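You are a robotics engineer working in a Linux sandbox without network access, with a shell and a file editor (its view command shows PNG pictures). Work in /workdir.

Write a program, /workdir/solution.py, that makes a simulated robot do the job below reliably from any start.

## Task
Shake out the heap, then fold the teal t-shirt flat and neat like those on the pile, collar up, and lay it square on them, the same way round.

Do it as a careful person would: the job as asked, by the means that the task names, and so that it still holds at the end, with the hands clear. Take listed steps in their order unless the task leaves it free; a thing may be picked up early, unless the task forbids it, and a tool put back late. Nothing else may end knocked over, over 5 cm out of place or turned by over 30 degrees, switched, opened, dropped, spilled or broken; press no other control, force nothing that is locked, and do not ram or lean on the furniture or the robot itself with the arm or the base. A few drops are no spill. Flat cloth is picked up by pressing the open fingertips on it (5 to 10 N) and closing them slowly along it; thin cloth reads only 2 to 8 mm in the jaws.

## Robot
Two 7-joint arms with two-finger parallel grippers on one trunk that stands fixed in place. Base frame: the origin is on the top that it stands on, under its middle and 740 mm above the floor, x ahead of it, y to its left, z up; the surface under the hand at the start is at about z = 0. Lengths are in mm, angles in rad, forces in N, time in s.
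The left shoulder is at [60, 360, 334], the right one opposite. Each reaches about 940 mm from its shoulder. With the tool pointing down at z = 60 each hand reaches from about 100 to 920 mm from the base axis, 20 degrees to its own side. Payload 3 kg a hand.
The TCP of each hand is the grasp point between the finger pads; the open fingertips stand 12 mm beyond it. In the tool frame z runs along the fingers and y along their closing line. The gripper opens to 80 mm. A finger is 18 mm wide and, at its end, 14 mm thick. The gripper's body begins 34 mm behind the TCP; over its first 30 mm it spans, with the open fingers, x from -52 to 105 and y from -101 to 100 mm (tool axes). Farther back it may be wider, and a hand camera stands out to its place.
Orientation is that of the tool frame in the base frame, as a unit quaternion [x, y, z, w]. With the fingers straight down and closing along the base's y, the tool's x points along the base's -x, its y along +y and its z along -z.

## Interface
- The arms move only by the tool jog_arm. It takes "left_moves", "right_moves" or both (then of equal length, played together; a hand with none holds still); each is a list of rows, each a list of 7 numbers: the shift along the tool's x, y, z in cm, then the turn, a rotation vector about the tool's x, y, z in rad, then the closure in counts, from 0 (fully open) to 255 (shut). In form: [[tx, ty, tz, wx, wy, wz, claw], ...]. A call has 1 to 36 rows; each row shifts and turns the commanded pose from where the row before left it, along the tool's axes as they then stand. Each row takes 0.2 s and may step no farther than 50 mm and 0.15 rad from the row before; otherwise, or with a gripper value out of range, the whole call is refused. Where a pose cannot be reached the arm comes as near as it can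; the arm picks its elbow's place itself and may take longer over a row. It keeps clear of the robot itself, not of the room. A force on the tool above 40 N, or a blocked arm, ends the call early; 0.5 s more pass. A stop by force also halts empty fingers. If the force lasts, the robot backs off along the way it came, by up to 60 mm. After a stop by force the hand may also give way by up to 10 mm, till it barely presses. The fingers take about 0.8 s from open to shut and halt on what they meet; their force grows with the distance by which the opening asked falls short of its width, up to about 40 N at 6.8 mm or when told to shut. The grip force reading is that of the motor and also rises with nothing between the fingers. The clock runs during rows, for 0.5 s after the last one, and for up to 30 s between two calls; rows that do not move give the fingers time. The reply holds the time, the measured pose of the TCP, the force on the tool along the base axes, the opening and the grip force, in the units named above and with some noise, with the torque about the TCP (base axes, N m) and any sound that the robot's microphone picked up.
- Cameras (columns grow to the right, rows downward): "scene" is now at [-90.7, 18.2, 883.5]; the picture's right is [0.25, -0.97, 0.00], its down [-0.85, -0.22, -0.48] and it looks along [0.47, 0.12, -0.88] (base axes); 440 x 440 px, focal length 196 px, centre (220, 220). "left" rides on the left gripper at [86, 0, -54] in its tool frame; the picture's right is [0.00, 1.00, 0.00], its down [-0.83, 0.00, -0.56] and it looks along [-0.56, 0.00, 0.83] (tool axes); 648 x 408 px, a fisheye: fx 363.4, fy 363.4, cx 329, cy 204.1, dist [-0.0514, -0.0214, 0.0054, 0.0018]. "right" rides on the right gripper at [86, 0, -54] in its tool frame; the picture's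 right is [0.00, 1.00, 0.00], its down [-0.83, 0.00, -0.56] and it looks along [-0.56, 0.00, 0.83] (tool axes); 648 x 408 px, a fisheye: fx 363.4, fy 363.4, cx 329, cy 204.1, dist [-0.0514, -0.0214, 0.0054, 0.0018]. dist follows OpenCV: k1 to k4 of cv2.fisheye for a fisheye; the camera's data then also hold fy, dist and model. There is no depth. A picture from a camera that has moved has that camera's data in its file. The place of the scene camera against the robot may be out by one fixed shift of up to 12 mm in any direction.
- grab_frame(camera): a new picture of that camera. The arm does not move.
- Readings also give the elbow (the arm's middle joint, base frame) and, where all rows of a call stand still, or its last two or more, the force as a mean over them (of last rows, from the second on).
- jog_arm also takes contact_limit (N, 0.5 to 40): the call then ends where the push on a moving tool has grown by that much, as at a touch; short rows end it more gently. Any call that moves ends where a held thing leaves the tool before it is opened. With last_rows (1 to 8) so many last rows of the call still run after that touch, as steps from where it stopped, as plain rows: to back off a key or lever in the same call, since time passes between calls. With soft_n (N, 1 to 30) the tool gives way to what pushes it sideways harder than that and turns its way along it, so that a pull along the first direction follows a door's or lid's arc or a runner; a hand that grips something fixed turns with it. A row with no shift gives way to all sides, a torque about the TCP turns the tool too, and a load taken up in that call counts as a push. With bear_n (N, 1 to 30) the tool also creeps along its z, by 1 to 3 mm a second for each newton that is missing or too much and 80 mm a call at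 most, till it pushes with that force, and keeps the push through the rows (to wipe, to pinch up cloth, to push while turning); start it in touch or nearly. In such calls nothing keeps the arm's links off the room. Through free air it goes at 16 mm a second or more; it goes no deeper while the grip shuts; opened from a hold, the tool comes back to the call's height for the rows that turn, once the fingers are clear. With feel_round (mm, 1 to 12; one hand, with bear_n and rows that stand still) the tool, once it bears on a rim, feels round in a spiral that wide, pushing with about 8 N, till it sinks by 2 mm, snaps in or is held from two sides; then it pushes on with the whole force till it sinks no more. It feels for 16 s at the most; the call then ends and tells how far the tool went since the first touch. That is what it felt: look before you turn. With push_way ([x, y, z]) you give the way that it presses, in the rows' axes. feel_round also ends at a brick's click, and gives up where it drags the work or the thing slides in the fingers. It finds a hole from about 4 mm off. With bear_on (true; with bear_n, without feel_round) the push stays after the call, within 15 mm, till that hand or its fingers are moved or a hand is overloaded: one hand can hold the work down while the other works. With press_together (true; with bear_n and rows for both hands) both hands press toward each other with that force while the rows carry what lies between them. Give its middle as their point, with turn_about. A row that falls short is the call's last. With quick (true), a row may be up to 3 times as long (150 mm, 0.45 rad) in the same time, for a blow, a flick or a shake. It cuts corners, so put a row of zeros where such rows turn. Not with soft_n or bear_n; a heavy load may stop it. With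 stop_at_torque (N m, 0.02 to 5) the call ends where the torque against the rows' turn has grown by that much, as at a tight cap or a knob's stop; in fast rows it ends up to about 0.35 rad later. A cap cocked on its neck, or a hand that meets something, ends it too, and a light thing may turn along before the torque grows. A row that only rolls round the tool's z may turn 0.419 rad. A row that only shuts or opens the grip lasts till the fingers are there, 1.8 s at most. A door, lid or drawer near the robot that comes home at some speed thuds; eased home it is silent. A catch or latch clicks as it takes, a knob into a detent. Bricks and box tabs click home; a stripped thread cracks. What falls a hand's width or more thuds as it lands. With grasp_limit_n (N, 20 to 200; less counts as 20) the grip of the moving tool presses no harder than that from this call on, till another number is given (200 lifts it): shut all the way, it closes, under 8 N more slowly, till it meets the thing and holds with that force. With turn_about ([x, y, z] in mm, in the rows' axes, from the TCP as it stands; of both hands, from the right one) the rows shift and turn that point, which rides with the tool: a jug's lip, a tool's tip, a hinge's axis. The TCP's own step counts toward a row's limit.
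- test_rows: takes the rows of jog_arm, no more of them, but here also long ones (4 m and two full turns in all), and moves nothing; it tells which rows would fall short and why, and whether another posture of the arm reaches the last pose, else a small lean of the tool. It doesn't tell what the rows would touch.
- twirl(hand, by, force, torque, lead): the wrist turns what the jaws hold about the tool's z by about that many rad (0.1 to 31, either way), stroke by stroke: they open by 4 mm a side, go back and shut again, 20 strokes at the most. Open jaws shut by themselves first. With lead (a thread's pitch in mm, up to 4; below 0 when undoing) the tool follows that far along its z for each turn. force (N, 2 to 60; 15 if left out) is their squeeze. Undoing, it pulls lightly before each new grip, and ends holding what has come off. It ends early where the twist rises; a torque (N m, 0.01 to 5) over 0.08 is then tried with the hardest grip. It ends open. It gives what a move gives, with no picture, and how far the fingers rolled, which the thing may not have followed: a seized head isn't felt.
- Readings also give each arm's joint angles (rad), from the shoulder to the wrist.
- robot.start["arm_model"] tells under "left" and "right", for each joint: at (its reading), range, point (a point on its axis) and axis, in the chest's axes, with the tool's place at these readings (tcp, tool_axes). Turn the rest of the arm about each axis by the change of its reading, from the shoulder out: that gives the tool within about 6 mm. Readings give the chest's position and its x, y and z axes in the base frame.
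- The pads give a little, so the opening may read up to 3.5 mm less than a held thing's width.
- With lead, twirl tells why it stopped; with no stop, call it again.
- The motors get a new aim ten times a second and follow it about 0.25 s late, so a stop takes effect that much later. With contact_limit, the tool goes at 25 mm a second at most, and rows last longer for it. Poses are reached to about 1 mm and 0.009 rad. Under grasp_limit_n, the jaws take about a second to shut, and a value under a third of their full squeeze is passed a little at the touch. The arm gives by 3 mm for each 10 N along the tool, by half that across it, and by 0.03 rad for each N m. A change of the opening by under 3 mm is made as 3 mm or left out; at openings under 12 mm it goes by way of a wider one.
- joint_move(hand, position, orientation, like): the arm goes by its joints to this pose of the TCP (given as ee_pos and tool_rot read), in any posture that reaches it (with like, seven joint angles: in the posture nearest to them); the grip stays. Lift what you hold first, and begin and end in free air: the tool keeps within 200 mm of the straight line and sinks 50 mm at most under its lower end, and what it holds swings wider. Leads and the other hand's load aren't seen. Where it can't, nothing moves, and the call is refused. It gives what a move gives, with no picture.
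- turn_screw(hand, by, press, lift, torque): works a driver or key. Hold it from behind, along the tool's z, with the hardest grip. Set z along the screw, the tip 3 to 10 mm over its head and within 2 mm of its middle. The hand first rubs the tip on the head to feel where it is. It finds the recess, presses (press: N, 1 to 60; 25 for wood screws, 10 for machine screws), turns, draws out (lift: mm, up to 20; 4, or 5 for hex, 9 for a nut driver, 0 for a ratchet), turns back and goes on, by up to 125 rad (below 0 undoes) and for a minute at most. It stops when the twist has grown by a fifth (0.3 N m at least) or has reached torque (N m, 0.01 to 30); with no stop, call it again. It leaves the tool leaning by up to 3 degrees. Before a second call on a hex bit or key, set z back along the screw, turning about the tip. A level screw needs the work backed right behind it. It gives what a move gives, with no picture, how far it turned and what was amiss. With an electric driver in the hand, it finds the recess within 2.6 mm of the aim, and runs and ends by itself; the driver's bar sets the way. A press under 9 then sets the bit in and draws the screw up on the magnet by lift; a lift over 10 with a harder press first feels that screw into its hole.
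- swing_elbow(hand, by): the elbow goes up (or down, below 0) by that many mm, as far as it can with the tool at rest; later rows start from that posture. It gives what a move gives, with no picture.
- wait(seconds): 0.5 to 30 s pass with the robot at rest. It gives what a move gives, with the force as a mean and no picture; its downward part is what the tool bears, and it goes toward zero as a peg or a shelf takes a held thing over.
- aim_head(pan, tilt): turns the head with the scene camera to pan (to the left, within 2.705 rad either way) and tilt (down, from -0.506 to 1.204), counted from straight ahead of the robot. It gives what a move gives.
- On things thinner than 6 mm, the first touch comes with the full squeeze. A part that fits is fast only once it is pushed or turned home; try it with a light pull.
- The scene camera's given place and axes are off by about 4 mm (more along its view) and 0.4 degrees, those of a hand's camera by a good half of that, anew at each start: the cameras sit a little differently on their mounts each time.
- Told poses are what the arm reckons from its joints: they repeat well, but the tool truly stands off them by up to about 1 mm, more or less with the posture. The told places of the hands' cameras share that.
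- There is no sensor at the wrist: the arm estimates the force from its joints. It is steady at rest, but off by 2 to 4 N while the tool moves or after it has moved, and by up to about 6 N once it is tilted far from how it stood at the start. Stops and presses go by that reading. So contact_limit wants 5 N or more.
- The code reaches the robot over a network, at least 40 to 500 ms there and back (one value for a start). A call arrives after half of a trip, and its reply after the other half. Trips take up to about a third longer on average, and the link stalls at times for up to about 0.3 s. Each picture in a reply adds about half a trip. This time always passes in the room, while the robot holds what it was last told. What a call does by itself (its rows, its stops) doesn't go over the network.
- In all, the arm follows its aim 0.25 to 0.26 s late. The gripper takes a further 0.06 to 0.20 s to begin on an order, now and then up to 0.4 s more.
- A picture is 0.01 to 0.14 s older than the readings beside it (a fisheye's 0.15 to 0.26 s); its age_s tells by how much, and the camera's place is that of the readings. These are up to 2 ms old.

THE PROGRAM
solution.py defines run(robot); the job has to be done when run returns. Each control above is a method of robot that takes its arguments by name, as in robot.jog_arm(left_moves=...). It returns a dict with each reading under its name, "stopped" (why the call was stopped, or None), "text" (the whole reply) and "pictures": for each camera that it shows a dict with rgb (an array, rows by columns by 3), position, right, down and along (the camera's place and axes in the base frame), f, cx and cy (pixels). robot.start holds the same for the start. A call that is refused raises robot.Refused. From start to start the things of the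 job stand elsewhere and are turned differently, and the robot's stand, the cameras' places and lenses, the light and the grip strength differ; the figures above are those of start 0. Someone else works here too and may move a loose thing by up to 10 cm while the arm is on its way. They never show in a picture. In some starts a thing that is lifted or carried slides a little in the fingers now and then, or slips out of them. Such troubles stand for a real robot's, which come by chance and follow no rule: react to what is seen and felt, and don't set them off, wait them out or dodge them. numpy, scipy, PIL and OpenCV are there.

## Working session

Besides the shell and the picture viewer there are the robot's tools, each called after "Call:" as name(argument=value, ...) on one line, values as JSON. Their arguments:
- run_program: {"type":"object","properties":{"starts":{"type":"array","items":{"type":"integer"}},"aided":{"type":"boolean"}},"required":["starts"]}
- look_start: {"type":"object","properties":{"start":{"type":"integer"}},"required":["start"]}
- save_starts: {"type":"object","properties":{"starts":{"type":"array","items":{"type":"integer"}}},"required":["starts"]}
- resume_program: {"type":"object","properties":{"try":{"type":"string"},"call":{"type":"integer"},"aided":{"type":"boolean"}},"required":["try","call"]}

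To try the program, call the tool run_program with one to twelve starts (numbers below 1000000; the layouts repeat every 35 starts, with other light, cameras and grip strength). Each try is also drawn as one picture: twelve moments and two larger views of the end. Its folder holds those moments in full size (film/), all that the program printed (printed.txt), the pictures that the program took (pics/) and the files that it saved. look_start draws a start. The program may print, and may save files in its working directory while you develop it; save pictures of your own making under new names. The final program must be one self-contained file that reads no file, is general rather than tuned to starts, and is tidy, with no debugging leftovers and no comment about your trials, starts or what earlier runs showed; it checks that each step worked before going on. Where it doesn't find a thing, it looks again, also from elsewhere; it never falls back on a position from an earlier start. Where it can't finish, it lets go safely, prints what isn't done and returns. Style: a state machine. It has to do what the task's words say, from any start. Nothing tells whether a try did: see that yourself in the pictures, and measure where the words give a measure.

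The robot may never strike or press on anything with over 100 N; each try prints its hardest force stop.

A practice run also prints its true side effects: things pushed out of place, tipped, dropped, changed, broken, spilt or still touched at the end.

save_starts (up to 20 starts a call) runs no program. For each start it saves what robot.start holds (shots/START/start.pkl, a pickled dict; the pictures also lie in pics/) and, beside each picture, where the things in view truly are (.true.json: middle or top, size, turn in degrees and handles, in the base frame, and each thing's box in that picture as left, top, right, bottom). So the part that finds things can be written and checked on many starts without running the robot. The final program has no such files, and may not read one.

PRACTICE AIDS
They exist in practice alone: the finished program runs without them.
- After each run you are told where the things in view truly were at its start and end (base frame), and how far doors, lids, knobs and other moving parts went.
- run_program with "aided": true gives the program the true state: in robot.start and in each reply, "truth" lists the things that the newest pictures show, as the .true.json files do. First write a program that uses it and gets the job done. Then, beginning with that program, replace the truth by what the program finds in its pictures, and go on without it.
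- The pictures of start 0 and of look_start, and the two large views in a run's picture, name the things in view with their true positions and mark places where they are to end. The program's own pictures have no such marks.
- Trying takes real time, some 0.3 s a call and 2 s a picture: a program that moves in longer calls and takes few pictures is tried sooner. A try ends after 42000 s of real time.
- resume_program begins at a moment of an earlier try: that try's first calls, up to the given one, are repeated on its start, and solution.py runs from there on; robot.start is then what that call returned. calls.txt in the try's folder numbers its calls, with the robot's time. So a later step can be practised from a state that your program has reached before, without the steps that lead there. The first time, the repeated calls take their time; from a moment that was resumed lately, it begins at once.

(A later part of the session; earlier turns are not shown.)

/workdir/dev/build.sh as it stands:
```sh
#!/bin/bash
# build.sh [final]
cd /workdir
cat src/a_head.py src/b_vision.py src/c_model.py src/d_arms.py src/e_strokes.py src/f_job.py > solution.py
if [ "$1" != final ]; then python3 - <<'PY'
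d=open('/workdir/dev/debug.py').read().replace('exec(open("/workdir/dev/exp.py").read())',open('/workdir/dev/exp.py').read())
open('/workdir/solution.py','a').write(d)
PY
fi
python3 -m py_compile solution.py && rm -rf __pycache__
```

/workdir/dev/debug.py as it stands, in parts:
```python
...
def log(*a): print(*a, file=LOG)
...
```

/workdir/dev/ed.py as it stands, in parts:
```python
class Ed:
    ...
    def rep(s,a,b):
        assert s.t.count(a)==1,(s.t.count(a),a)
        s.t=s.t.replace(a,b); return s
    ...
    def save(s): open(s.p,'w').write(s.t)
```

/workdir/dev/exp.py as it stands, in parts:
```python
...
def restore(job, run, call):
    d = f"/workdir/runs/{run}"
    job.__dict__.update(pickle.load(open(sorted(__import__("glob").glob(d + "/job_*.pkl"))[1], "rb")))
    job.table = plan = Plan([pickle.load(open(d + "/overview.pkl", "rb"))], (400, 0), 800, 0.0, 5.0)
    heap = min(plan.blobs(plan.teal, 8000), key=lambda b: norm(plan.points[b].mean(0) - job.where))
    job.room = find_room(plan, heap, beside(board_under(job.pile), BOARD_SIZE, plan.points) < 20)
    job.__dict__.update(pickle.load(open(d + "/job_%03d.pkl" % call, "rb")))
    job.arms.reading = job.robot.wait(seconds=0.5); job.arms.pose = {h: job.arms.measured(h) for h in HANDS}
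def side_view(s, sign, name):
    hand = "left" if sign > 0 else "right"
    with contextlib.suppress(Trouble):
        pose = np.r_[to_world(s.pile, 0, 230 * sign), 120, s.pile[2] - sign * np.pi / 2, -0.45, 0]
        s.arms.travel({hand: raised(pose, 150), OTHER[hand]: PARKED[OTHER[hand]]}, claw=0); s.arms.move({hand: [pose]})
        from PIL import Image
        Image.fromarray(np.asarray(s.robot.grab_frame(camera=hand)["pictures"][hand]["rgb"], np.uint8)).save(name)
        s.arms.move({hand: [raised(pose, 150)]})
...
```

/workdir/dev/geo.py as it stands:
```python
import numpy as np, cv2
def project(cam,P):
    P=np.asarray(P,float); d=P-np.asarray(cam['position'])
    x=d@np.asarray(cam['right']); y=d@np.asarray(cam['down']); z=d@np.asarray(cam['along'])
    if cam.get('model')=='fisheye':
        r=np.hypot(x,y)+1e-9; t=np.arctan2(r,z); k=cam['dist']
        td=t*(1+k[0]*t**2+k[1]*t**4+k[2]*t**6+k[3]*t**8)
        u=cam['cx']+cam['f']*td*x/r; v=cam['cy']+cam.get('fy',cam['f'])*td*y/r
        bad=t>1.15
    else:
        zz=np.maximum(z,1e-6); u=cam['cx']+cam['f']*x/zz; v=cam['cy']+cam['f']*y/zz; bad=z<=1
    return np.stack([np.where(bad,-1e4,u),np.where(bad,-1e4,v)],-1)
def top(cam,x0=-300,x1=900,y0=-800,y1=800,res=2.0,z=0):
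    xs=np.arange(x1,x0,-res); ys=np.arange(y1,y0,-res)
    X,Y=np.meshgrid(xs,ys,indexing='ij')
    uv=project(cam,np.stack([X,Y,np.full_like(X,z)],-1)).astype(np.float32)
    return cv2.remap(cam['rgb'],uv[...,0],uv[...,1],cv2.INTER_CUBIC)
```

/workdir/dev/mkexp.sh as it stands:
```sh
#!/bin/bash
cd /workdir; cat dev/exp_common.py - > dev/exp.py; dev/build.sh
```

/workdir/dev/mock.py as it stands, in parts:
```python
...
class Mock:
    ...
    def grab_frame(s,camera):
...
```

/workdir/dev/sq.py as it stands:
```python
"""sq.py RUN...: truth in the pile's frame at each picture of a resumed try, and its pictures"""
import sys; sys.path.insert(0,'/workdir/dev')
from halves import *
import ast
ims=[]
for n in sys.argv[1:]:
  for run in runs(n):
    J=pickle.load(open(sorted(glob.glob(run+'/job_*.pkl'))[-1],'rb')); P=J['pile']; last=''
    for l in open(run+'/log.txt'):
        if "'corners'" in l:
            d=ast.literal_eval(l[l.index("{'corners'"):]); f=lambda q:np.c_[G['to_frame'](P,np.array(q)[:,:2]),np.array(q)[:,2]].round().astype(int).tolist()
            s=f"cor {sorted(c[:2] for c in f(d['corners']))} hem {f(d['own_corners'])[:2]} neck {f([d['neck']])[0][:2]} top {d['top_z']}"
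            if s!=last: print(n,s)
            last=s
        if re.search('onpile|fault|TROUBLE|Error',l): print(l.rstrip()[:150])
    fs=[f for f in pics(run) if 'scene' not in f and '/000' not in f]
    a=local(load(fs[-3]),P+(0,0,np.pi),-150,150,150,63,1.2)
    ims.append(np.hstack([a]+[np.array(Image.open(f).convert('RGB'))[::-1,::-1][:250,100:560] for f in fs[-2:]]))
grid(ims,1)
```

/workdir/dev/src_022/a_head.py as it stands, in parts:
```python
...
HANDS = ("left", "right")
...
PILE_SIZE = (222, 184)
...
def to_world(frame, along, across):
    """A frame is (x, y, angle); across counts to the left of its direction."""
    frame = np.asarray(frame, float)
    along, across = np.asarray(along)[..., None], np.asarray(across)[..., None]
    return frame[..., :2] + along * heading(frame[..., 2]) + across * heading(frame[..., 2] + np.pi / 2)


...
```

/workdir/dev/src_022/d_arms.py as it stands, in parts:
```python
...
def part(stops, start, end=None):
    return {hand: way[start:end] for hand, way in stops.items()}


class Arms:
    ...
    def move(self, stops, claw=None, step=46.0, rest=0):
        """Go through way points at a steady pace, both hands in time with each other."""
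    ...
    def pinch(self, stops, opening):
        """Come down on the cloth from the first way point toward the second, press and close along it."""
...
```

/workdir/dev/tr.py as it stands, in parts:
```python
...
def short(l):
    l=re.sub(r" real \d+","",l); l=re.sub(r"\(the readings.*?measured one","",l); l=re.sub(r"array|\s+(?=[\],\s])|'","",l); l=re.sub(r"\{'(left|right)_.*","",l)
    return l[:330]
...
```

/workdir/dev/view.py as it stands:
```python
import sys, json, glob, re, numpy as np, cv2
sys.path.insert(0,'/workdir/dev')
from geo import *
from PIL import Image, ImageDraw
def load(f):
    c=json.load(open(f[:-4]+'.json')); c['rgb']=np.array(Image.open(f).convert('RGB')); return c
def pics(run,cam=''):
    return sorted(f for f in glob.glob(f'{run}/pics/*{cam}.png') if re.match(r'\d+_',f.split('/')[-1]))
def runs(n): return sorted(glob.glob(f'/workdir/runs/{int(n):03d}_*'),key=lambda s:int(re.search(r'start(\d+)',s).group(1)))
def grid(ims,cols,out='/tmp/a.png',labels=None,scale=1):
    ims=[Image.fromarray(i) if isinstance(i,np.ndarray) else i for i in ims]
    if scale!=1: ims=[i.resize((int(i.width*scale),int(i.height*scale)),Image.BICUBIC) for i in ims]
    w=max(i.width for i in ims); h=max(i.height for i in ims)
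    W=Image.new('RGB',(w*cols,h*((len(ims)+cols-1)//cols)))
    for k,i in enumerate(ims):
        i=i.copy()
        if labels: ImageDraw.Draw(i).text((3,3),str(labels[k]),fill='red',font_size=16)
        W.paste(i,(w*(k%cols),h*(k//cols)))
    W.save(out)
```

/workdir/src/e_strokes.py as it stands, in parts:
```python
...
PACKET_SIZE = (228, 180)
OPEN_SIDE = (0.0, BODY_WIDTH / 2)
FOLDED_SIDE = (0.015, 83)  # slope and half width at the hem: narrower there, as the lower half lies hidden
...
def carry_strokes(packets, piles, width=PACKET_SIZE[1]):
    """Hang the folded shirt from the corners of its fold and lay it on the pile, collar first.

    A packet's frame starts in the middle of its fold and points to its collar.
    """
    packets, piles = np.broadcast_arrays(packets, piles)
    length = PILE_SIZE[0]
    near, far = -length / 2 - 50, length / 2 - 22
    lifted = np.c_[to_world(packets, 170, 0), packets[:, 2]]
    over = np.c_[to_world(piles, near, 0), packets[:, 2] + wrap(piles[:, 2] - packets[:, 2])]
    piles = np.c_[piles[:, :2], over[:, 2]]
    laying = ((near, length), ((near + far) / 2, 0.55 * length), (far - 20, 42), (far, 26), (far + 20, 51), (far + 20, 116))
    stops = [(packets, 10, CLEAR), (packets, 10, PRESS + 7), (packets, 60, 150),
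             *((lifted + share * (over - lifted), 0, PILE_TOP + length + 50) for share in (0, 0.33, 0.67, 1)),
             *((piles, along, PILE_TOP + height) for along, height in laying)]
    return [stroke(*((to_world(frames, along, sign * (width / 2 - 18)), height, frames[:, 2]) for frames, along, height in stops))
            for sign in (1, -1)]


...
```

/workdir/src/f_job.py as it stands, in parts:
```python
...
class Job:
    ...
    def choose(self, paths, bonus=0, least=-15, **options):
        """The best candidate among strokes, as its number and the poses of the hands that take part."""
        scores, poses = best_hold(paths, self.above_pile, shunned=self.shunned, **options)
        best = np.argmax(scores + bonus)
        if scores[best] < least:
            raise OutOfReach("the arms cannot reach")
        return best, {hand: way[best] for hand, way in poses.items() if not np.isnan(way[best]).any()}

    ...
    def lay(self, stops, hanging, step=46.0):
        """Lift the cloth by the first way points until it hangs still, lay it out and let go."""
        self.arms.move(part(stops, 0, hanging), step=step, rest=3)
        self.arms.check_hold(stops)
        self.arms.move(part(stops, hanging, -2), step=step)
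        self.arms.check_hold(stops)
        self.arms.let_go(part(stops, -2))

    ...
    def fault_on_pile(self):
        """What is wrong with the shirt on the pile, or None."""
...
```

```bash
cd /workdir; grep -E "hang| jog" runs/027_start15/log.txt | sed "s/, 'q', [^)]*//g; s/the force.*got//" | cut -c1-200 | head -20; python3 dev/sq.py 27; python3 -c "
import sys; sys.path.insert(0,'dev')
from view import *
fs=[f for f in pics('runs/027_start15') if '/000' not in f]
sc=[Image.open(f).crop((170,90,330,250)).resize((400,400),Image.BICUBIC) for f in fs if 'scene' in f]
hd=[Image.open(f).crop((124,0,524,400)) for f in fs if 'scene' not in f]
a=Image.open('/tmp/a.png').copy()
grid([sc[0],sc[-1],hd[0],hd[1],hd[2]],3); b=Image.open('/tmp/a.png').copy()
w=Image.new('RGB',(1200,1050)); w.paste(b,(0,0)); w.paste(a,(0,800)); w.save('/tmp/a.png')"
```

```text
   2 jog 19 real 3 t 311.9  ('l', [507, 80, 109], 80.0, [1, -2, 2]) ('r', [402, -114, 110], 79.6, [-1, 0, 2]) 
   5 jog 1 real 0 t 316.0  ('l', [487, 43, 109], 80.0, [0, 0, 1]) ('r', [422, -80, 110], 79.6, [-1, -1, 2]) 
   6 jog 3 real 3 t 317.4  ('l', [488, 42, 29], 60.0, [0, 0, 2]) ('r', [421, -80, 29], 59.6, [-1, -1, 1]) 
   7 jog 36 real 59 t 325.4 stopped in row 36 (left hand):  ('l', [488, 44, 21], 60.0, [-2, 0, 4]) ('r', [422, -79, 21], 59.6, [-1, 0, 4]) 
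   8 jog 36 real 26 t 329.1 stopped in row 15 (right hand):  ('r', [422, -79, 21], 59.6, [-2, -1, 4]) 
   9 jog 8 real 80 t 337.2  ('l', [489, 44, 22], 6.0, [1, -1, 7]) ('r', [422, -78, 20], 7.6, [0, -1, 9]) 
   10 jog 4 real 18 t 338.8  ('l', [532, 18, 147], 6.0, [-1, -2, 0]) ('r', [465, -105, 147], 7.0, [-1, 0, 0]) 
   12 jog 5 real 18 t 340.9  ('l', [629, -33, 322], 6.0, [0, -1, 1]) ('r', [565, -156, 322], 7.0, [0, 0, 1]) 
   hang None [[[589.0, -136.0, 120.0], [640.0, -27.0, 122.0], [586.0, -115.0, 199.0], [622.0, -59.0, 212.0]]]
   hang None [[[599.0, -141.0, 121.0], [653.0, -35.0, 122.0], [592.0, -118.0, 199.0], [627.0, -62.0, 212.0]]]
   hang None [[[594.0, -138.0, 120.0], [646.0, -31.0, 122.0], [589.0, -116.0, 199.0], [624.0, -60.0, 212.0]]]
   hang None [[[596.0, -139.0, 120.0], [648.0, -31.0, 122.0], [590.0, -117.0, 199.0], [625.0, -61.0, 212.0]]]
   hang None [[[596.0, -139.0, 120.0], [647.0, -31.0, 122.0], [590.0, -117.0, 199.0], [625.0, -60.0, 212.0]]]
   22 jog 18 real 83 t 351.1  ('l', [308, 259, 328], 6.0, [0, -3, 1]) ('r', [339, 122, 326], 6.8, [0, 0, 1]) 
   23 jog 13 real 105 t 354.6  ('l', [550, 320, 76], 6.0, [-3, -1, 6]) ('r', [582, 185, 77], 7.2, [-3, -1, 5]) 
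   24 jog 1 real 48 t 356.2  ('l', [550, 320, 76], 27.8, [0, 0, 1]) ('r', [582, 185, 76], 28.2, [-1, 0, 2]) 
   25 jog 3 real 10 t 357.6  ('l', [570, 321, 167], 28.0, [0, 0, 1]) ('r', [603, 187, 167], 28.4, [0, -2, -1]) 
   26 jog 21 real 3 t 363.4  ('l', [472, 301, 364], 80.0, [1, -1, 1]) ('r', [347, -542, 378], 80.0, [0, -1, 2]) 
   28 jog 19 real 3 t 369.2  ('l', [340, 540, 383], 80.0, [1, -2, 1]) ('r', [531, 6, 272], 80.0, [-1, -2, 1]) 
   29 jog 4 real 1 t 370.8  ('r', [535, 7, 120], 80.0, [-2, -1, 1]) 
27 cor [[-109, -334], [-7, -403], [10, -200], [82, -260]] hem [[24, -348, 3], [53, -309, 5]] neck [31, -329] top 158.0
27 cor [[-25, -407], [13, -440], [87, -263], [128, -312]] hem [[25, -385, 120], [100, -292, 122]] neck [30, -330] top 333.0
27 cor [[-25, -407], [13, -440], [86, -263], [128, -312]] hem [[25, -385, 120], [100, -292, 122]] neck [30, -330] top 333.0
27 cor [[-84, 104], [-82, -90], [105, -83], [106, 84]] hem [[-80, -57, 66], [-69, 111, 35]] neck [-94, 7] top 86.0
   onpile [-110. -100.] [117. 114.] print [ 3. -1.]
   fault the shirt sticks out over the pile's edge
```

View /tmp/a.png

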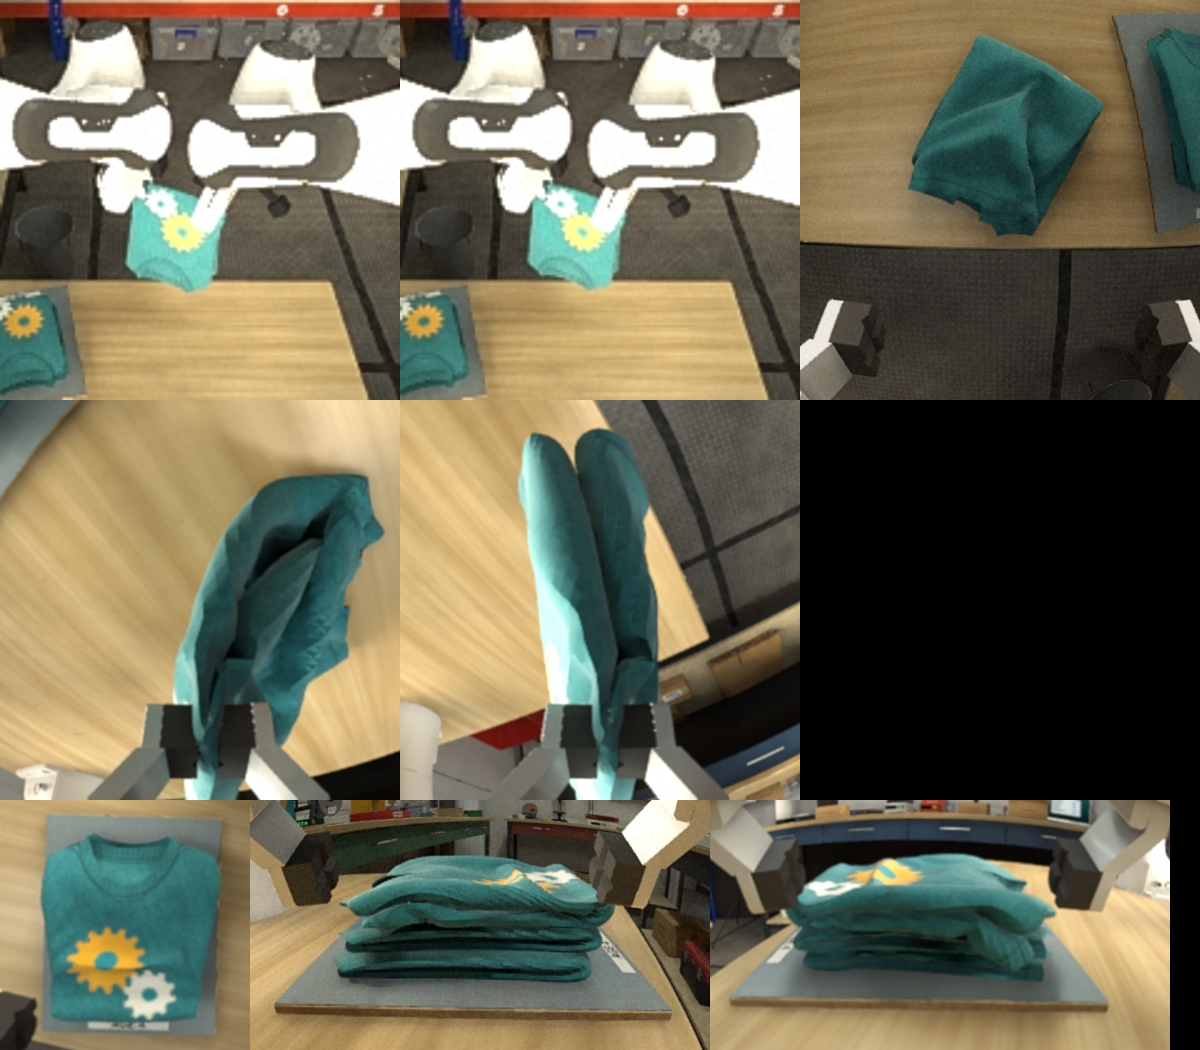

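```bash
cd /workdir && python3 - <<'E'
import sys; sys.path.insert(0,'dev')
from ed import Ed
e=Ed('src/e_strokes.py')
e.rep('''    length = PILE_SIZE[0]
    near, far = -length / 2 - 50, length / 2 - 22
''','')
e.rep("to_world(piles, near, 0)","to_world(piles, LAYING[0][0], 0)")
e.rep('''    laying = ((near, length), ((near + far) / 2, 0.55 * length), (far - 20, 42), (far, 26), (far + 20, 51), (far + 20, 116))
''','')
e.rep("PILE_TOP + length + 50","PILE_TOP + PILE_SIZE[0] + 50")
e.rep("in laying)","in LAYING)")
e.rep("OPEN_SIDE = ","LAYING = ((-161, 222), (-36, 122), (69, 42), (89, 26), (109, 51), (109, 116))  # the hands' way along and above the pile\nOPEN_SIDE = ")
e.save()
E
dev/mkexp.sh <<'E'
RUN = int(os.getcwd().split("/")[-1].split("_")[0])
END = ((89, 26), (109, 51), (109, 116))
def arc(R, *angles): return tuple((-105 + R * np.cos(np.radians(a)), 12 + R * np.sin(np.radians(a))) for a in angles)
LAYING, STEP = {28: (((-150, 200),) + arc(178, 90, 70, 50, 32, 16) + END, 30), 29: (LAYING, 49), 30: (((-220, 215), (-150, 120), (-60, 70), (40, 45)) + END, 30)}[RUN]
def setup(job):
    restore(job, "022_start15", 97)
    def carry():
        arms = job.arms; frame, width = job.packet
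        _, stops = job.choose(carry_strokes(frame[None], job.pile[None], width), least=-30, hands=HANDS)
        arms.pinch(stops, 60)
        job.lay(part(stops, 2), 5, STEP)
        log("   fault", job.fault_on_pile()); side_view(job, -1, "side_r.png"); side_view(job, 1, "side_l.png")
    return carry
E
```

```text
(no output)
```

Call:
resume_program(try="022_start15", call=97, aided=true)

```text
start 15: the program ran to its end; ended at 373 s after 23 calls; force stops 0; side effects: shirt board was pushed out of place; picture: runs/028_start15/film.png
truly, at the start (base frame, mm): teal t-shirt middle [405.0, 55.0, 32.0], its own corners (two of the hem, then the upper outer ends) [[476.0, 91.0, 1.0], [413.0, 55.0, 1.0], [320.0, 126.0, 1.0], [486.0, 7.0, 1.0]], the middle of its top edge [319.0, 42.0, 5.0], 20% lying open; folded teal t-shirt middle [428.0, 483.0, 40.0], turned 101.0 degrees; folded teal t-shirt middle [417.0, 471.0, 19.0], turned 99.0 degrees; shirt board middle [436.0, 479.0, 5.0], turned 100.0 degrees
truly, at the end (base frame, mm): teal t-shirt middle [499.0, 234.0, 63.0], its own corners (two of the hem, then the upper outer ends) [[418.0, 161.0, 64.0], [375.0, 301.0, 60.0], [467.0, 200.0, 61.0], [472.0, 267.0, 62.0]], the middle of its top edge [390.0, 206.0, 52.0], 28% lying open; folded teal t-shirt middle [480.0, 230.0, 40.0], turned 103.0 degrees; folded teal t-shirt middle [469.0, 218.0, 19.0], turned 101.0 degrees; shirt board middle [487.0, 227.0, 5.0], turned 102.0 degrees
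carry
```

Call:
resume_program(try="022_start15", call=97, aided=true)

```text
start 15: the program ran to its end; ended at 374 s after 23 calls; force stops 0; side effects: shirt board was pushed out of place; picture: runs/029_start15/film.png
truly, at the start (base frame, mm): teal t-shirt middle [405.0, 55.0, 32.0], its own corners (two of the hem, then the upper outer ends) [[476.0, 91.0, 1.0], [413.0, 55.0, 1.0], [320.0, 126.0, 1.0], [486.0, 7.0, 1.0]], the middle of its top edge [319.0, 42.0, 5.0], 20% lying open; folded teal t-shirt middle [428.0, 483.0, 40.0], turned 101.0 degrees; folded teal t-shirt middle [417.0, 471.0, 19.0], turned 99.0 degrees; shirt board middle [436.0, 479.0, 5.0], turned 100.0 degrees
truly, at the end (base frame, mm): teal t-shirt middle [491.0, 236.0, 62.0], its own corners (two of the hem, then the upper outer ends) [[406.0, 159.0, 62.0], [373.0, 316.0, 49.0], [441.0, 205.0, 60.0], [458.0, 264.0, 61.0]], the middle of its top edge [383.0, 214.0, 54.0], 28% lying open; folded teal t-shirt middle [480.0, 230.0, 40.0], turned 103.0 degrees; folded teal t-shirt middle [469.0, 218.0, 19.0], turned 101.0 degrees; shirt board middle [487.0, 227.0, 5.0], turned 102.0 degrees
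carry
```

Call:
resume_program(try="022_start15", call=97, aided=true)

```text
start 15: the program ran to its end; ended at 1016 s after 638 calls; force stops 0; side effects: shirt board was pushed out of place; picture: runs/030_start15/film.png
truly, at the start (base frame, mm): teal t-shirt middle [405.0, 55.0, 32.0], its own corners (two of the hem, then the upper outer ends) [[476.0, 91.0, 1.0], [413.0, 55.0, 1.0], [320.0, 126.0, 1.0], [486.0, 7.0, 1.0]], the middle of its top edge [319.0, 42.0, 5.0], 20% lying open; folded teal t-shirt middle [428.0, 483.0, 40.0], turned 101.0 degrees; folded teal t-shirt middle [417.0, 471.0, 19.0], turned 99.0 degrees; shirt board middle [436.0, 479.0, 5.0], turned 100.0 degrees
truly, at the end (base frame, mm): teal t-shirt middle [302.0, 173.0, 31.0], its own corners (two of the hem, then the upper outer ends) [[343.0, 162.0, 2.0], [311.0, 256.0, 1.0], [322.0, 171.0, 13.0], [297.0, 206.0, 31.0]], the middle of its top edge [283.0, 193.0, 1.0], 18% lying open
le are not both to be !the heap and the pile are not both to be !the heap and the pile are not both to be !the heap and the pile are not both to be !the heap and the pile are not both to be !the heap and the pile are not both to be !the heap and the pile are not both to be !the heap and the pile are not both to be !the heap and the pile are not both to be !the heap and the pile are not both to be !the heap and the pile are not both to be !the heap and the pile are not both to be !the heap and the pile are not both to be !the heap and the pile are not both to be !the heap and the pile are not both to be !the heap and the pile are not both to be !the heap and the pile are not both to be !the heap and the pile are not both to be !the heap and the pile are not both to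 be !the heap and the pile are not both to be !the heap and the pile are not both to be !the heap and the pile are not both to be !the heap and the pile are not both to be !the heap and the pile are not both to be !the heap and the pile are not both to be !the heap and the pile are not both to be !the heap and the pile are not both to be !the heap and the pile are not both to be !the heap and the pile are not both to be !the heap and the pile are not both to be !the heap and the pile are not both to be !the heap and the pile are not both to be !the heap and the pile are not both to be !the heap and the pile are not both to be !the heap and the pile are not both to be !the heap and the pile are not both to be !the heap and the pile are not both to be !the heap and the pile are not both to be !the heap and the pile are not both to be !the heap and the pile are not both to be !the heap and the pile are not both to be !the heap and the pile are not both to be !the heap and the pile are not both to be !the heap and the pile are not both to be !the heap and the pile are not both to be !the heap and the pile are not both to be !the heap and the pile are not both to be !the heap and the pile are not both to be !the heap and the pile are not both to be !the heap and the pile are not both to be !the heap and the pile are not both to be !the heap and the pile are not both to be !the heap and the pile are not both to be !the heap and the pile are not both to be !the heap and the pile are not both to be !the heap and the pile are not both to be !the heap and the pile are not both to be !the heap and the pile are not both to be !the heap and the pile are not both to be !the heap and the pile are not both to be
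```

```bash
cd /workdir; python3 dev/sq.py 28 29 30
```

```text
28 cor [[-82, -89], [-79, 113], [103, 87], [111, -82]] hem [[-77, -51, 64], [-86, 95, 60]] neck [-94, -1] top 88.0
   onpile [-110.  -99.] [124. 111.] print [ 8. -5.]
   fault the shirt sticks out over the pile's edge
29 cor [[-80, 115], [-78, -106], [104, -83], [107, 84]] hem [[-89, -50, 62], [-84, 110, 49]] neck [-99, 9] top 85.0
   onpile [-110.  -99.] [114. 113.] print [ 3. -1.]
   fault the shirt sticks out over the pile's edge
TROUBLE a hand fell short of its way
TROUBLE the heap and the pile are not both to be seen
TROUBLE the heap and the pile are not both to be seen
TROUBLE the heap and the pile are not both to be seen
TROUBLE the heap and the pile are not both to be seen
TROUBLE the heap and the pile are not both to be seen
TROUBLE the heap and the pile are not both to be seen
TROUBLE the heap and the pile are not both to be seen
TROUBLE the heap and the pile are not both to be seen
TROUBLE the heap and the pile are not both to be seen
TROUBLE the heap and the pile are not both to be seen
TROUBLE the heap and the pile are not both to be seen
TROUBLE the heap and the pile are not both to be seen
TROUBLE the heap and the pile are not both to be seen
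TROUBLE the heap and the pile are not both to be seen
TROUBLE the heap and the pile are not both to be seen
TROUBLE the heap and the pile are not both to be seen
TROUBLE the heap and the pile are not both to be seen
TROUBLE the heap and the pile are not both to be seen
TROUBLE the heap and the pile are not both to be seen
TROUBLE the heap and the pile are not both to be seen
TROUBLE the heap and the pile are not both to be seen
TROUBLE the heap and the pile are not both to be seen
TROUBLE the heap and the pile are not both to be seen
TROUBLE the heap and the pile are not both to be seen
TROUBLE the heap and the pile are not both to be seen
TROUBLE the heap and the pile are not both to be seen
TROUBLE the heap and the pile are not both to be seen
TROUBLE the heap and the pile are not both to be seen
TROUBLE the heap and the pile are not both to be seen
TROUBLE the heap and the pile are not both to be seen
TROUBLE the heap and the pile are not both to be seen
TROUBLE the heap and the pile are not both to be seen
TROUBLE the heap and the pile are not both to be seen
TROUBLE the heap and the pile are not both to be seen
TROUBLE the heap and the pile are not both to be seen
TROUBLE the heap and the pile are not both to be seen
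TROUBLE the heap and the pile are not both to be seen
TROUBLE the heap and the pile are not both to be seen
TROUBLE the heap and the pile are not both to be seen
TROUBLE the heap and the pile are not both to be seen
TROUBLE the heap and the pile are not both to be seen
TROUBLE the heap and the pile are not both to be seen
TROUBLE the heap and the pile are not both to be seen
TROUBLE the heap and the pile are not both to be seen
TROUBLE the heap and the pile are not both to be seen
TROUBLE the heap and the pile are not both to be seen
TROUBLE the heap and the pile are not both to be seen
TROUBLE the heap and the pile are not both to be seen
TROUBLE the heap and the pile are not both to be seen
TROUBLE the heap and the pile are not both to be seen
TROUBLE the heap and the pile are not both to be seen
TROUBLE the heap and the pile are not both to be seen
TROUBLE the heap and the pile are not both to be seen
TROUBLE the heap and the pile are not both to be seen
TROUBLE the heap and the pile are not both to be seen
TROUBLE the heap and the pile are not both to be seen
TROUBLE the heap and the pile are not both to be seen
TROUBLE the heap and the pile are not both to be seen
TROUBLE the heap and the pile are not both to be seen
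TROUBLE the heap and the pile are not both to be seen
TROUBLE the heap and the pile are not both to be seen
TROUBLE the heap and the pile are not both to be seen
TROUBLE the heap and the pile are not both to be seen
TROUBLE the heap and the pile are not both to be seen
TROUBLE the heap and the pile are not both to be seen
TROUBLE the heap and the pile are not both to be seen
TROUBLE the heap and the pile are not both to be seen
TROUBLE the heap and the pile are not both to be seen
TROUBLE the heap and the pile are not both to be seen
TROUBLE the heap and the pile are not both to be seen
TROUBLE the heap and the pile are not both to be seen
TROUBLE the heap and the pile are not both to be seen
TROUBLE the heap and the pile are not both to be seen
TROUBLE the heap and the pile are not both to be seen
TROUBLE the heap and the pile are not both to be seen
TROUBLE the heap and the pile are not both to be seen
TROUBLE the heap and the pile are not both to be seen
TROUBLE the heap and the pile are not both to be seen
TROUBLE the heap and the pile are not both to be seen
TROUBLE the heap and the pile are not both to be seen
TROUBLE the heap and the pile are not both to be seen
TROUBLE the heap and the pile are not both to be seen
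TROUBLE the heap and the pile are not both to be seen
TROUBLE the heap and the pile are not both to be seen
TROUBLE the heap and the pile are not both to be seen
TROUBLE the heap and the pile are not both to be seen
TROUBLE the heap and the pile are not both to be seen
TROUBLE the heap and the pile are not both to be seen
TROUBLE the heap and the pile are not both to be seenTraceback (most recent call last):
  File "/workdir/dev/sq.py", line 17, in <module>
    a=local(load(fs[-3]),P+(0,0,np.pi),-150,150,150,63,1.2)
                 ~~^^^^
IndexError: list index out of range
```

View /tmp/a.png

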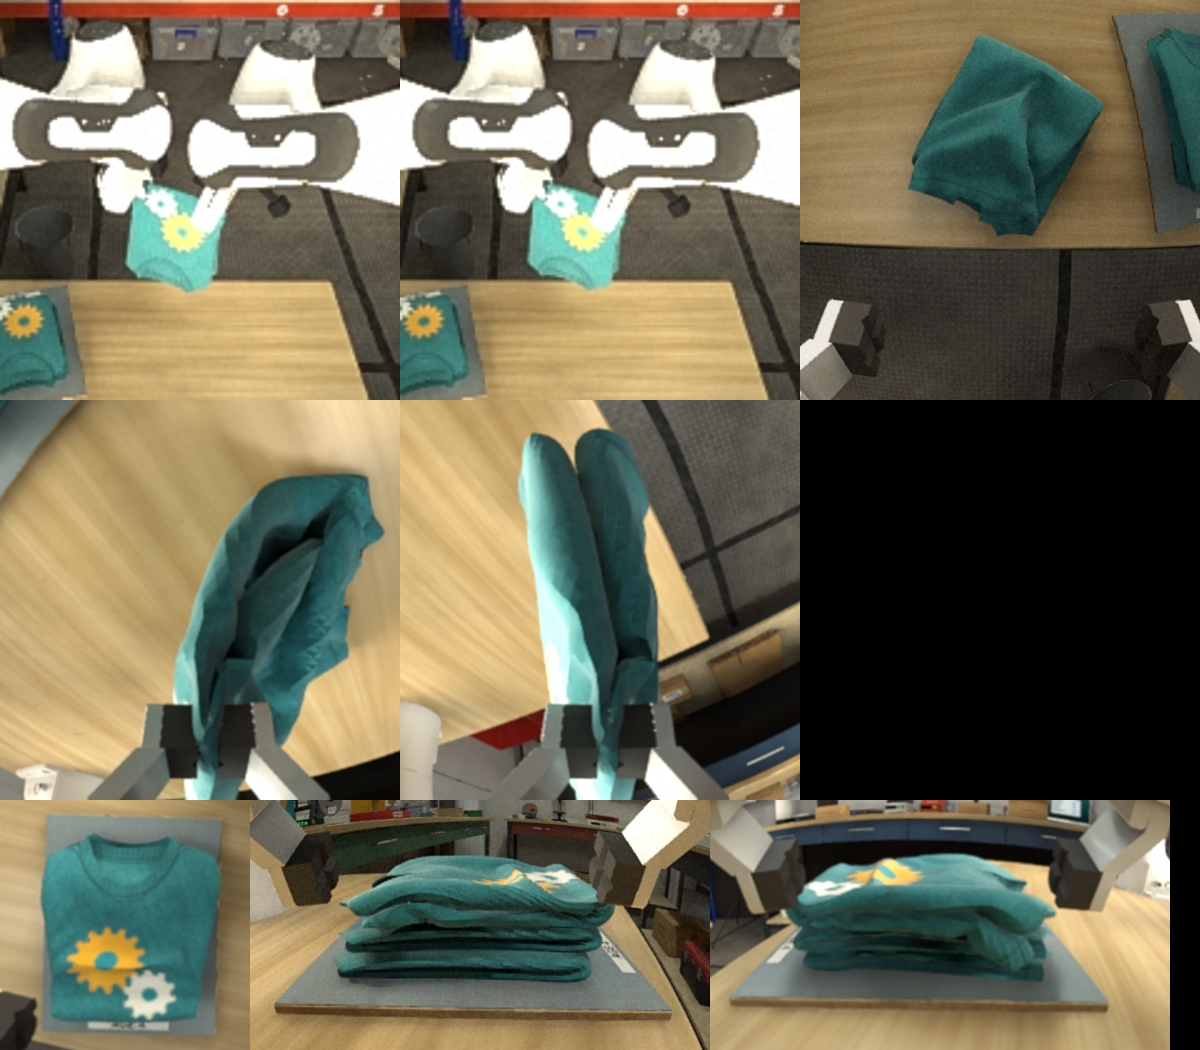

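```bash
cd /workdir && rm -rf runs/030_start15/pics && cat >> dev/exp_common.py <<'E'
RUN = int((os.getcwd().split("/")[-1].split("_")[0] + "0").replace("mock", "")) // 10
def stop(job, state, history): return state.__name__ == "recover"
E
dev/mkexp.sh <<'E'
INSET, LEAN0, LEAN1, APART = {31: (33, -0.3, -0.3, 0), 32: (18, 0, -0.35, 3), 33: (18, -0.17, -0.17, 7)}[RUN]
def setup(job):
    restore(job, "022_start15", 97)
    def carry():
        arms = job.arms; frame, width = job.packet
        paths = carry_strokes(frame[None], job.pile[None], width + 36 - 2 * INSET); wide = carry_strokes(frame[None], job.pile[None], width + 36 - 2 * INSET + 2 * APART)
        for p, w in zip(paths, wide): p[:, 2:] = w[:, 2:]
        _, stops = job.choose(paths, least=-60, hands=HANDS)
        for way in stops.values(): way[:2, 4] = LEAN0; way[2:, 4] = LEAN1
        arms.pinch(stops, 60)
        arms.move(part(stops, 2, 7), step=40, rest=3); job.robot.grab_frame(camera="left")
        job.lay(part(stops, 7), 1, 30)
        log("   fault", job.fault_on_pile()); side_view(job, -1, "side_r.png"); side_view(job, 1, "side_l.png")
    return carry
E
```

```text
(no output)
```

Call:
resume_program(try="022_start15", call=97, aided=true)

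```text
start 15: the program ran to its end; ended at 374 s after 27 calls; force stops 0; side effects: shirt board was pushed out of place; picture: runs/031_start15/film.png
truly, at the start (base frame, mm): teal t-shirt middle [405.0, 55.0, 32.0], its own corners (two of the hem, then the upper outer ends) [[476.0, 91.0, 1.0], [413.0, 55.0, 1.0], [320.0, 126.0, 1.0], [486.0, 7.0, 1.0]], the middle of its top edge [319.0, 42.0, 5.0], 20% lying open; folded teal t-shirt middle [428.0, 483.0, 40.0], turned 101.0 degrees; folded teal t-shirt middle [417.0, 471.0, 19.0], turned 99.0 degrees; shirt board middle [436.0, 479.0, 5.0], turned 100.0 degrees
truly, at the end (base frame, mm): teal t-shirt middle [497.0, 232.0, 66.0], its own corners (two of the hem, then the upper outer ends) [[415.0, 172.0, 71.0], [400.0, 266.0, 53.0], [471.0, 197.0, 64.0], [466.0, 266.0, 77.0]], the middle of its top edge [388.0, 212.0, 52.0], 26% lying open; folded teal t-shirt middle [480.0, 230.0, 40.0], turned 103.0 degrees; folded teal t-shirt middle [469.0, 218.0, 19.0], turned 101.0 degrees; shirt board middle [487.0, 227.0, 5.0], turned 102.0 degrees
carry
```

Call:
resume_program(try="022_start15", call=97, aided=true)

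```text
start 15: the program ran to its end; ended at 379 s after 28 calls; force stops 0; side effects: shirt board was pushed out of place; picture: runs/032_start15/film.png
truly, at the start (base frame, mm): teal t-shirt middle [405.0, 55.0, 32.0], its own corners (two of the hem, then the upper outer ends) [[476.0, 91.0, 1.0], [413.0, 55.0, 1.0], [320.0, 126.0, 1.0], [486.0, 7.0, 1.0]], the middle of its top edge [319.0, 42.0, 5.0], 20% lying open; folded teal t-shirt middle [428.0, 483.0, 40.0], turned 101.0 degrees; folded teal t-shirt middle [417.0, 471.0, 19.0], turned 99.0 degrees; shirt board middle [436.0, 479.0, 5.0], turned 100.0 degrees
truly, at the end (base frame, mm): teal t-shirt middle [501.0, 232.0, 68.0], its own corners (two of the hem, then the upper outer ends) [[414.0, 182.0, 56.0], [407.0, 254.0, 54.0], [476.0, 199.0, 69.0], [484.0, 266.0, 81.0]], the middle of its top edge [391.0, 207.0, 52.0], 26% lying open; folded teal t-shirt middle [480.0, 230.0, 40.0], turned 103.0 degrees; folded teal t-shirt middle [469.0, 218.0, 19.0], turned 101.0 degrees; shirt board middle [487.0, 227.0, 5.0], turned 102.0 degrees
carry
```

Call:
resume_program(try="022_start15", call=97, aided=true)

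```text
start 15: the program ran to its end; ended at 370 s after 25 calls; force stops 0; side effects: shirt board was pushed out of place; picture: runs/033_start15/film.png
truly, at the start (base frame, mm): teal t-shirt middle [405.0, 55.0, 32.0], its own corners (two of the hem, then the upper outer ends) [[476.0, 91.0, 1.0], [413.0, 55.0, 1.0], [320.0, 126.0, 1.0], [486.0, 7.0, 1.0]], the middle of its top edge [319.0, 42.0, 5.0], 20% lying open; folded teal t-shirt middle [428.0, 483.0, 40.0], turned 101.0 degrees; folded teal t-shirt middle [417.0, 471.0, 19.0], turned 99.0 degrees; shirt board middle [436.0, 479.0, 5.0], turned 100.0 degrees
truly, at the end (base frame, mm): teal t-shirt middle [493.0, 233.0, 64.0], its own corners (two of the hem, then the upper outer ends) [[412.0, 151.0, 52.0], [386.0, 313.0, 54.0], [453.0, 193.0, 68.0], [460.0, 254.0, 64.0]], the middle of its top edge [388.0, 206.0, 52.0], 28% lying open; folded teal t-shirt middle [480.0, 230.0, 40.0], turned 103.0 degrees; folded teal t-shirt middle [469.0, 218.0, 19.0], turned 101.0 degrees; shirt board middle [487.0, 227.0, 5.0], turned 102.0 degrees
carry
```

```bash
cd /workdir; sed -i 's/^    a=local(load(fs\[-3\])/    if len(fs)<3: continue\n&/' dev/sq.py; python3 dev/sq.py 31 32 33 | head -30; grep -h "hold" runs/03[123]_start15/log.txt | cut -c1-20; grep -h "jog 8 " runs/03[123]_start15/log.txt | sed "s/, 'q', [^)]*//g"
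```

```text
31 cor [[-190, 91], [-181, -84], [-121, -84], [-120, 62]] hem [[-153, -39, 122], [-166, 50, 119]] neck [-190, 5] top 330.0
31 cor [[-89, 91], [-87, -88], [106, -82], [109, 84]] hem [[-77, -40, 71], [-70, 55, 53]] neck [-94, 5] top 89.0
   onpile [-110.  -95.] [119.  92.] print [ 3. -1.]
   onpile [-110.  -94.] [119.  90.] print [3. 5.]
   fault None
32 cor [[-173, 81], [-163, -93], [-121, -83], [-110, 68]] hem [[-143, -30, 125], [-162, 45, 127]] neck [-170, 3] top 339.0
32 cor [[-88, 83], [-84, -90], [105, 84], [108, -86]] hem [[-76, -30, 56], [-66, 42, 54]] neck [-93, 0] top 93.0
   onpile [-110.  -94.] [121.  92.] print [ 6. -7.]
   onpile [-110.  -94.] [120.  88.] print [6. 1.]
   fault None
33 cor [[-189, 96], [-163, -95], [-125, 97], [-114, -93]] hem [[-143, -47, 119], [-149, 89, 122]] neck [-178, 7] top 331.0
33 cor [[-92, 96], [-73, -103], [103, 87], [104, -87]] hem [[-85, -59, 52], [-72, 104, 54]] neck [-96, 0] top 85.0
   onpile [-110. -107.] [114. 110.] print [ 3. -1.]
   fault the shirt sticks out over the pile's edge
   hold [-14.55] {'l
   hold [14.72] {'le
   hold [19.88] {'le
   9 jog 8 real 78 t 334.1  ('l', [481, 29, 22], 6.8, [0, -2, 7]) ('r', [430, -66, 22], 6.4, [-1, 1, 7]) 
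   9 jog 8 real 44 t 332.0  ('l', [490, 42, 20], 6.8, [0, 0, 8]) ('r', [422, -78, 21], 7.6, [-1, -1, 6]) 
   9 jog 8 real 44 t 331.1  ('l', [489, 44, 21], 6.8, [0, 0, 9]) ('r', [422, -81, 22], 7.6, [2, 0, 6]) 
```

View /tmp/a.png

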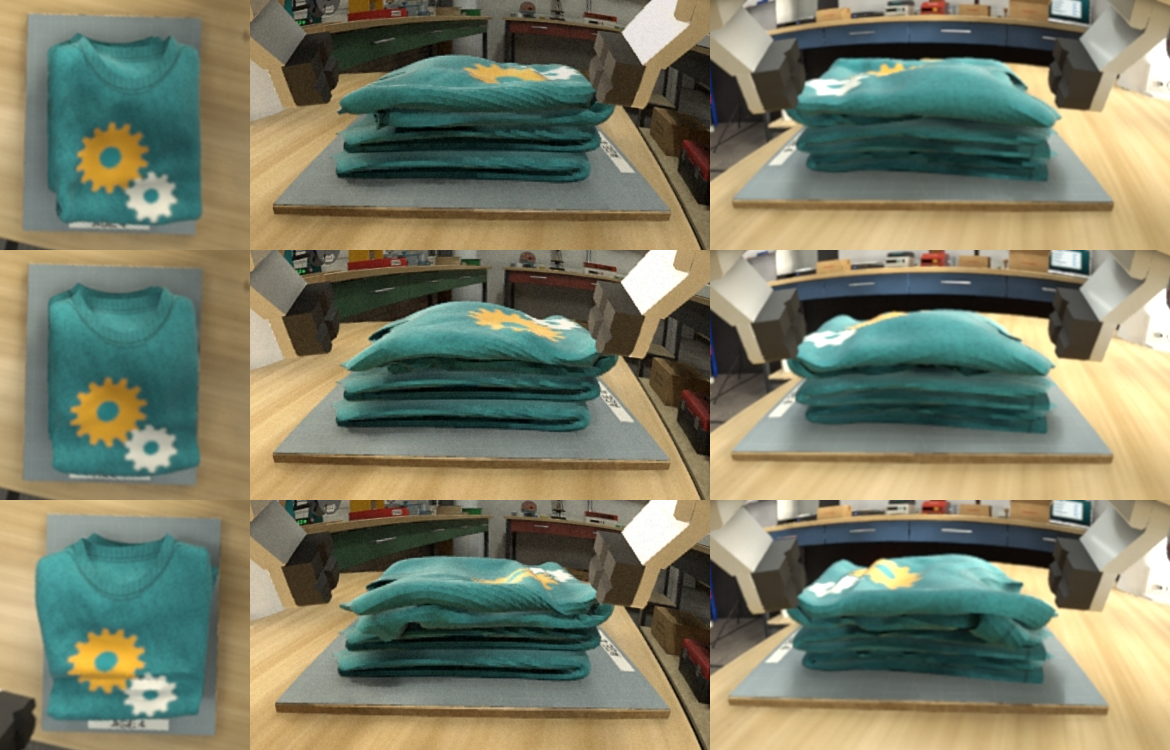

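```bash
cd /workdir && for r in 018 019 022; do for d in runs/${r}_start*; do grep -A1 "STATE carry" $d/log.txt | grep hold | head -1 | sed -E "s/array|\s+/ /g" | awk -v d=$d '{print substr(d,6), $0}' | sed -E "s/\( *\[ *[^,]*,[^,]*,[^,]*,//g" | cut -c1-110; done; done
```

```text
018_start0  hold [7.52] {'left':   -1.27, 0. , 0. ]), 'right':   1.87, -0.35, 0. ])}
018_start1  hold [15.82] {'left':   -2.14, 0. , 0. ]), 'right':   1. , -0. , 0. ])}
018_start12  hold [-1.33] {'left':   -2.01, 0. , 0. ]), 'right':   1.13, -0.09, 0. ])}
018_start26  hold [12.54] {'left':   -2.13, -0.17, -0. ]), 'right':   1.02, -0.1 , 0. ])}
018_start3  hold [21.85] {'left':   1.17, 0.4 , 0. ]), 'right':   1.17, -0.08, 0. ])}
018_start4  hold [32.62] {'left':   -1.47, -0.17, -0. ]), 'right':   1.67, -0.35, 0. ])}
018_start5  hold [17.72] {'left':   -1.91, -0.17, -0. ]), 'right':   1.23, -0.09, 0. ])}
018_start9  hold [11.66] {'left':   -1.85, -0.17, -0. ]), 'right':   1.3 , -0.17, 0. ])}
019_start13  hold [13.13] {'left':   -2.18, 0. , 0. ]), 'right':   0.96, -0. , 0. ])}
019_start20  hold [30.34] {'left':   -1.33, -0.35, -0. ]), 'right':   1.81, -0.35, 0. ])}
019_start21  hold [-11.28] {'left':   -2.18, 0. , 0. ]), 'right':   0.96, -0.35, 0. ])}
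019_start22  hold [12.73] {'left':   -2.08, 0. , 0. ]), 'right':   1.07, -0.07, 0. ])}
019_start24  hold [-1.28] {'left':   0.91, 0.4 , 0. ]), 'right':   0.91, -0.11, 0. ])}
019_start28  hold [26.14] {'left':   -1.18, -0.17, -0. ]), 'right':   1.96, -0.35, 0. ])}
019_start30  hold [-34.43] {'left':   -2.02, -0.17, -0. ]), 'right':   1.13, -0.11, 0. ])}
019_start6  hold [24.9] {'left':   -2.14, 0. , 0. ]), 'right':   1. , -0.05, 0. ])}
019_start8  hold [-1.02] {'left':   1.08, 0.4 , 0. ]), 'right':   1.08, -0.05, 0. ])}
022_start14  hold [22.66] {'left':   -1.08, -0.17, -0. ]), 'right':   2.06, -0.35, 0. ])}
022_start15  hold [9.83] {'left':   -2.06, -0.17, -0. ]), 'right':   1.08, -0.13, 0. ])}
022_start17  hold [-2.53] {'left':   -2.03, -0.17, -0. ]), 'right':   1.11, -0.31, 0. ])}
022_start18  hold [1.73] {'left':   -2.04, 0. , 0. ]), 'right':   1.1 , -0.08, 0. ])}
022_start19  hold [3.] {'left':   1.1 , 0.4 , 0. ]), 'right':   1.1 , -0.32, 0. ])}
022_start2  hold [10.11] {'left':   -2.66, -0.35, -0. ]), 'right':   0.48, -0.14, -0. ])}
022_start23  hold [16.65] {'left':   -2.08, -0.35, -0. ]), 'right':   1.06, -0.16, 0. ])}
022_start25  hold [1.87] {'left':   1.19, 0.4 , 0. ]), 'right':   1.19, -0.35, 0. ])}
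022_start30  hold [10.95] {'left':   1.02, 0.4 , 0. ]), 'right':   1.02, -0.1 , 0. ])}
```

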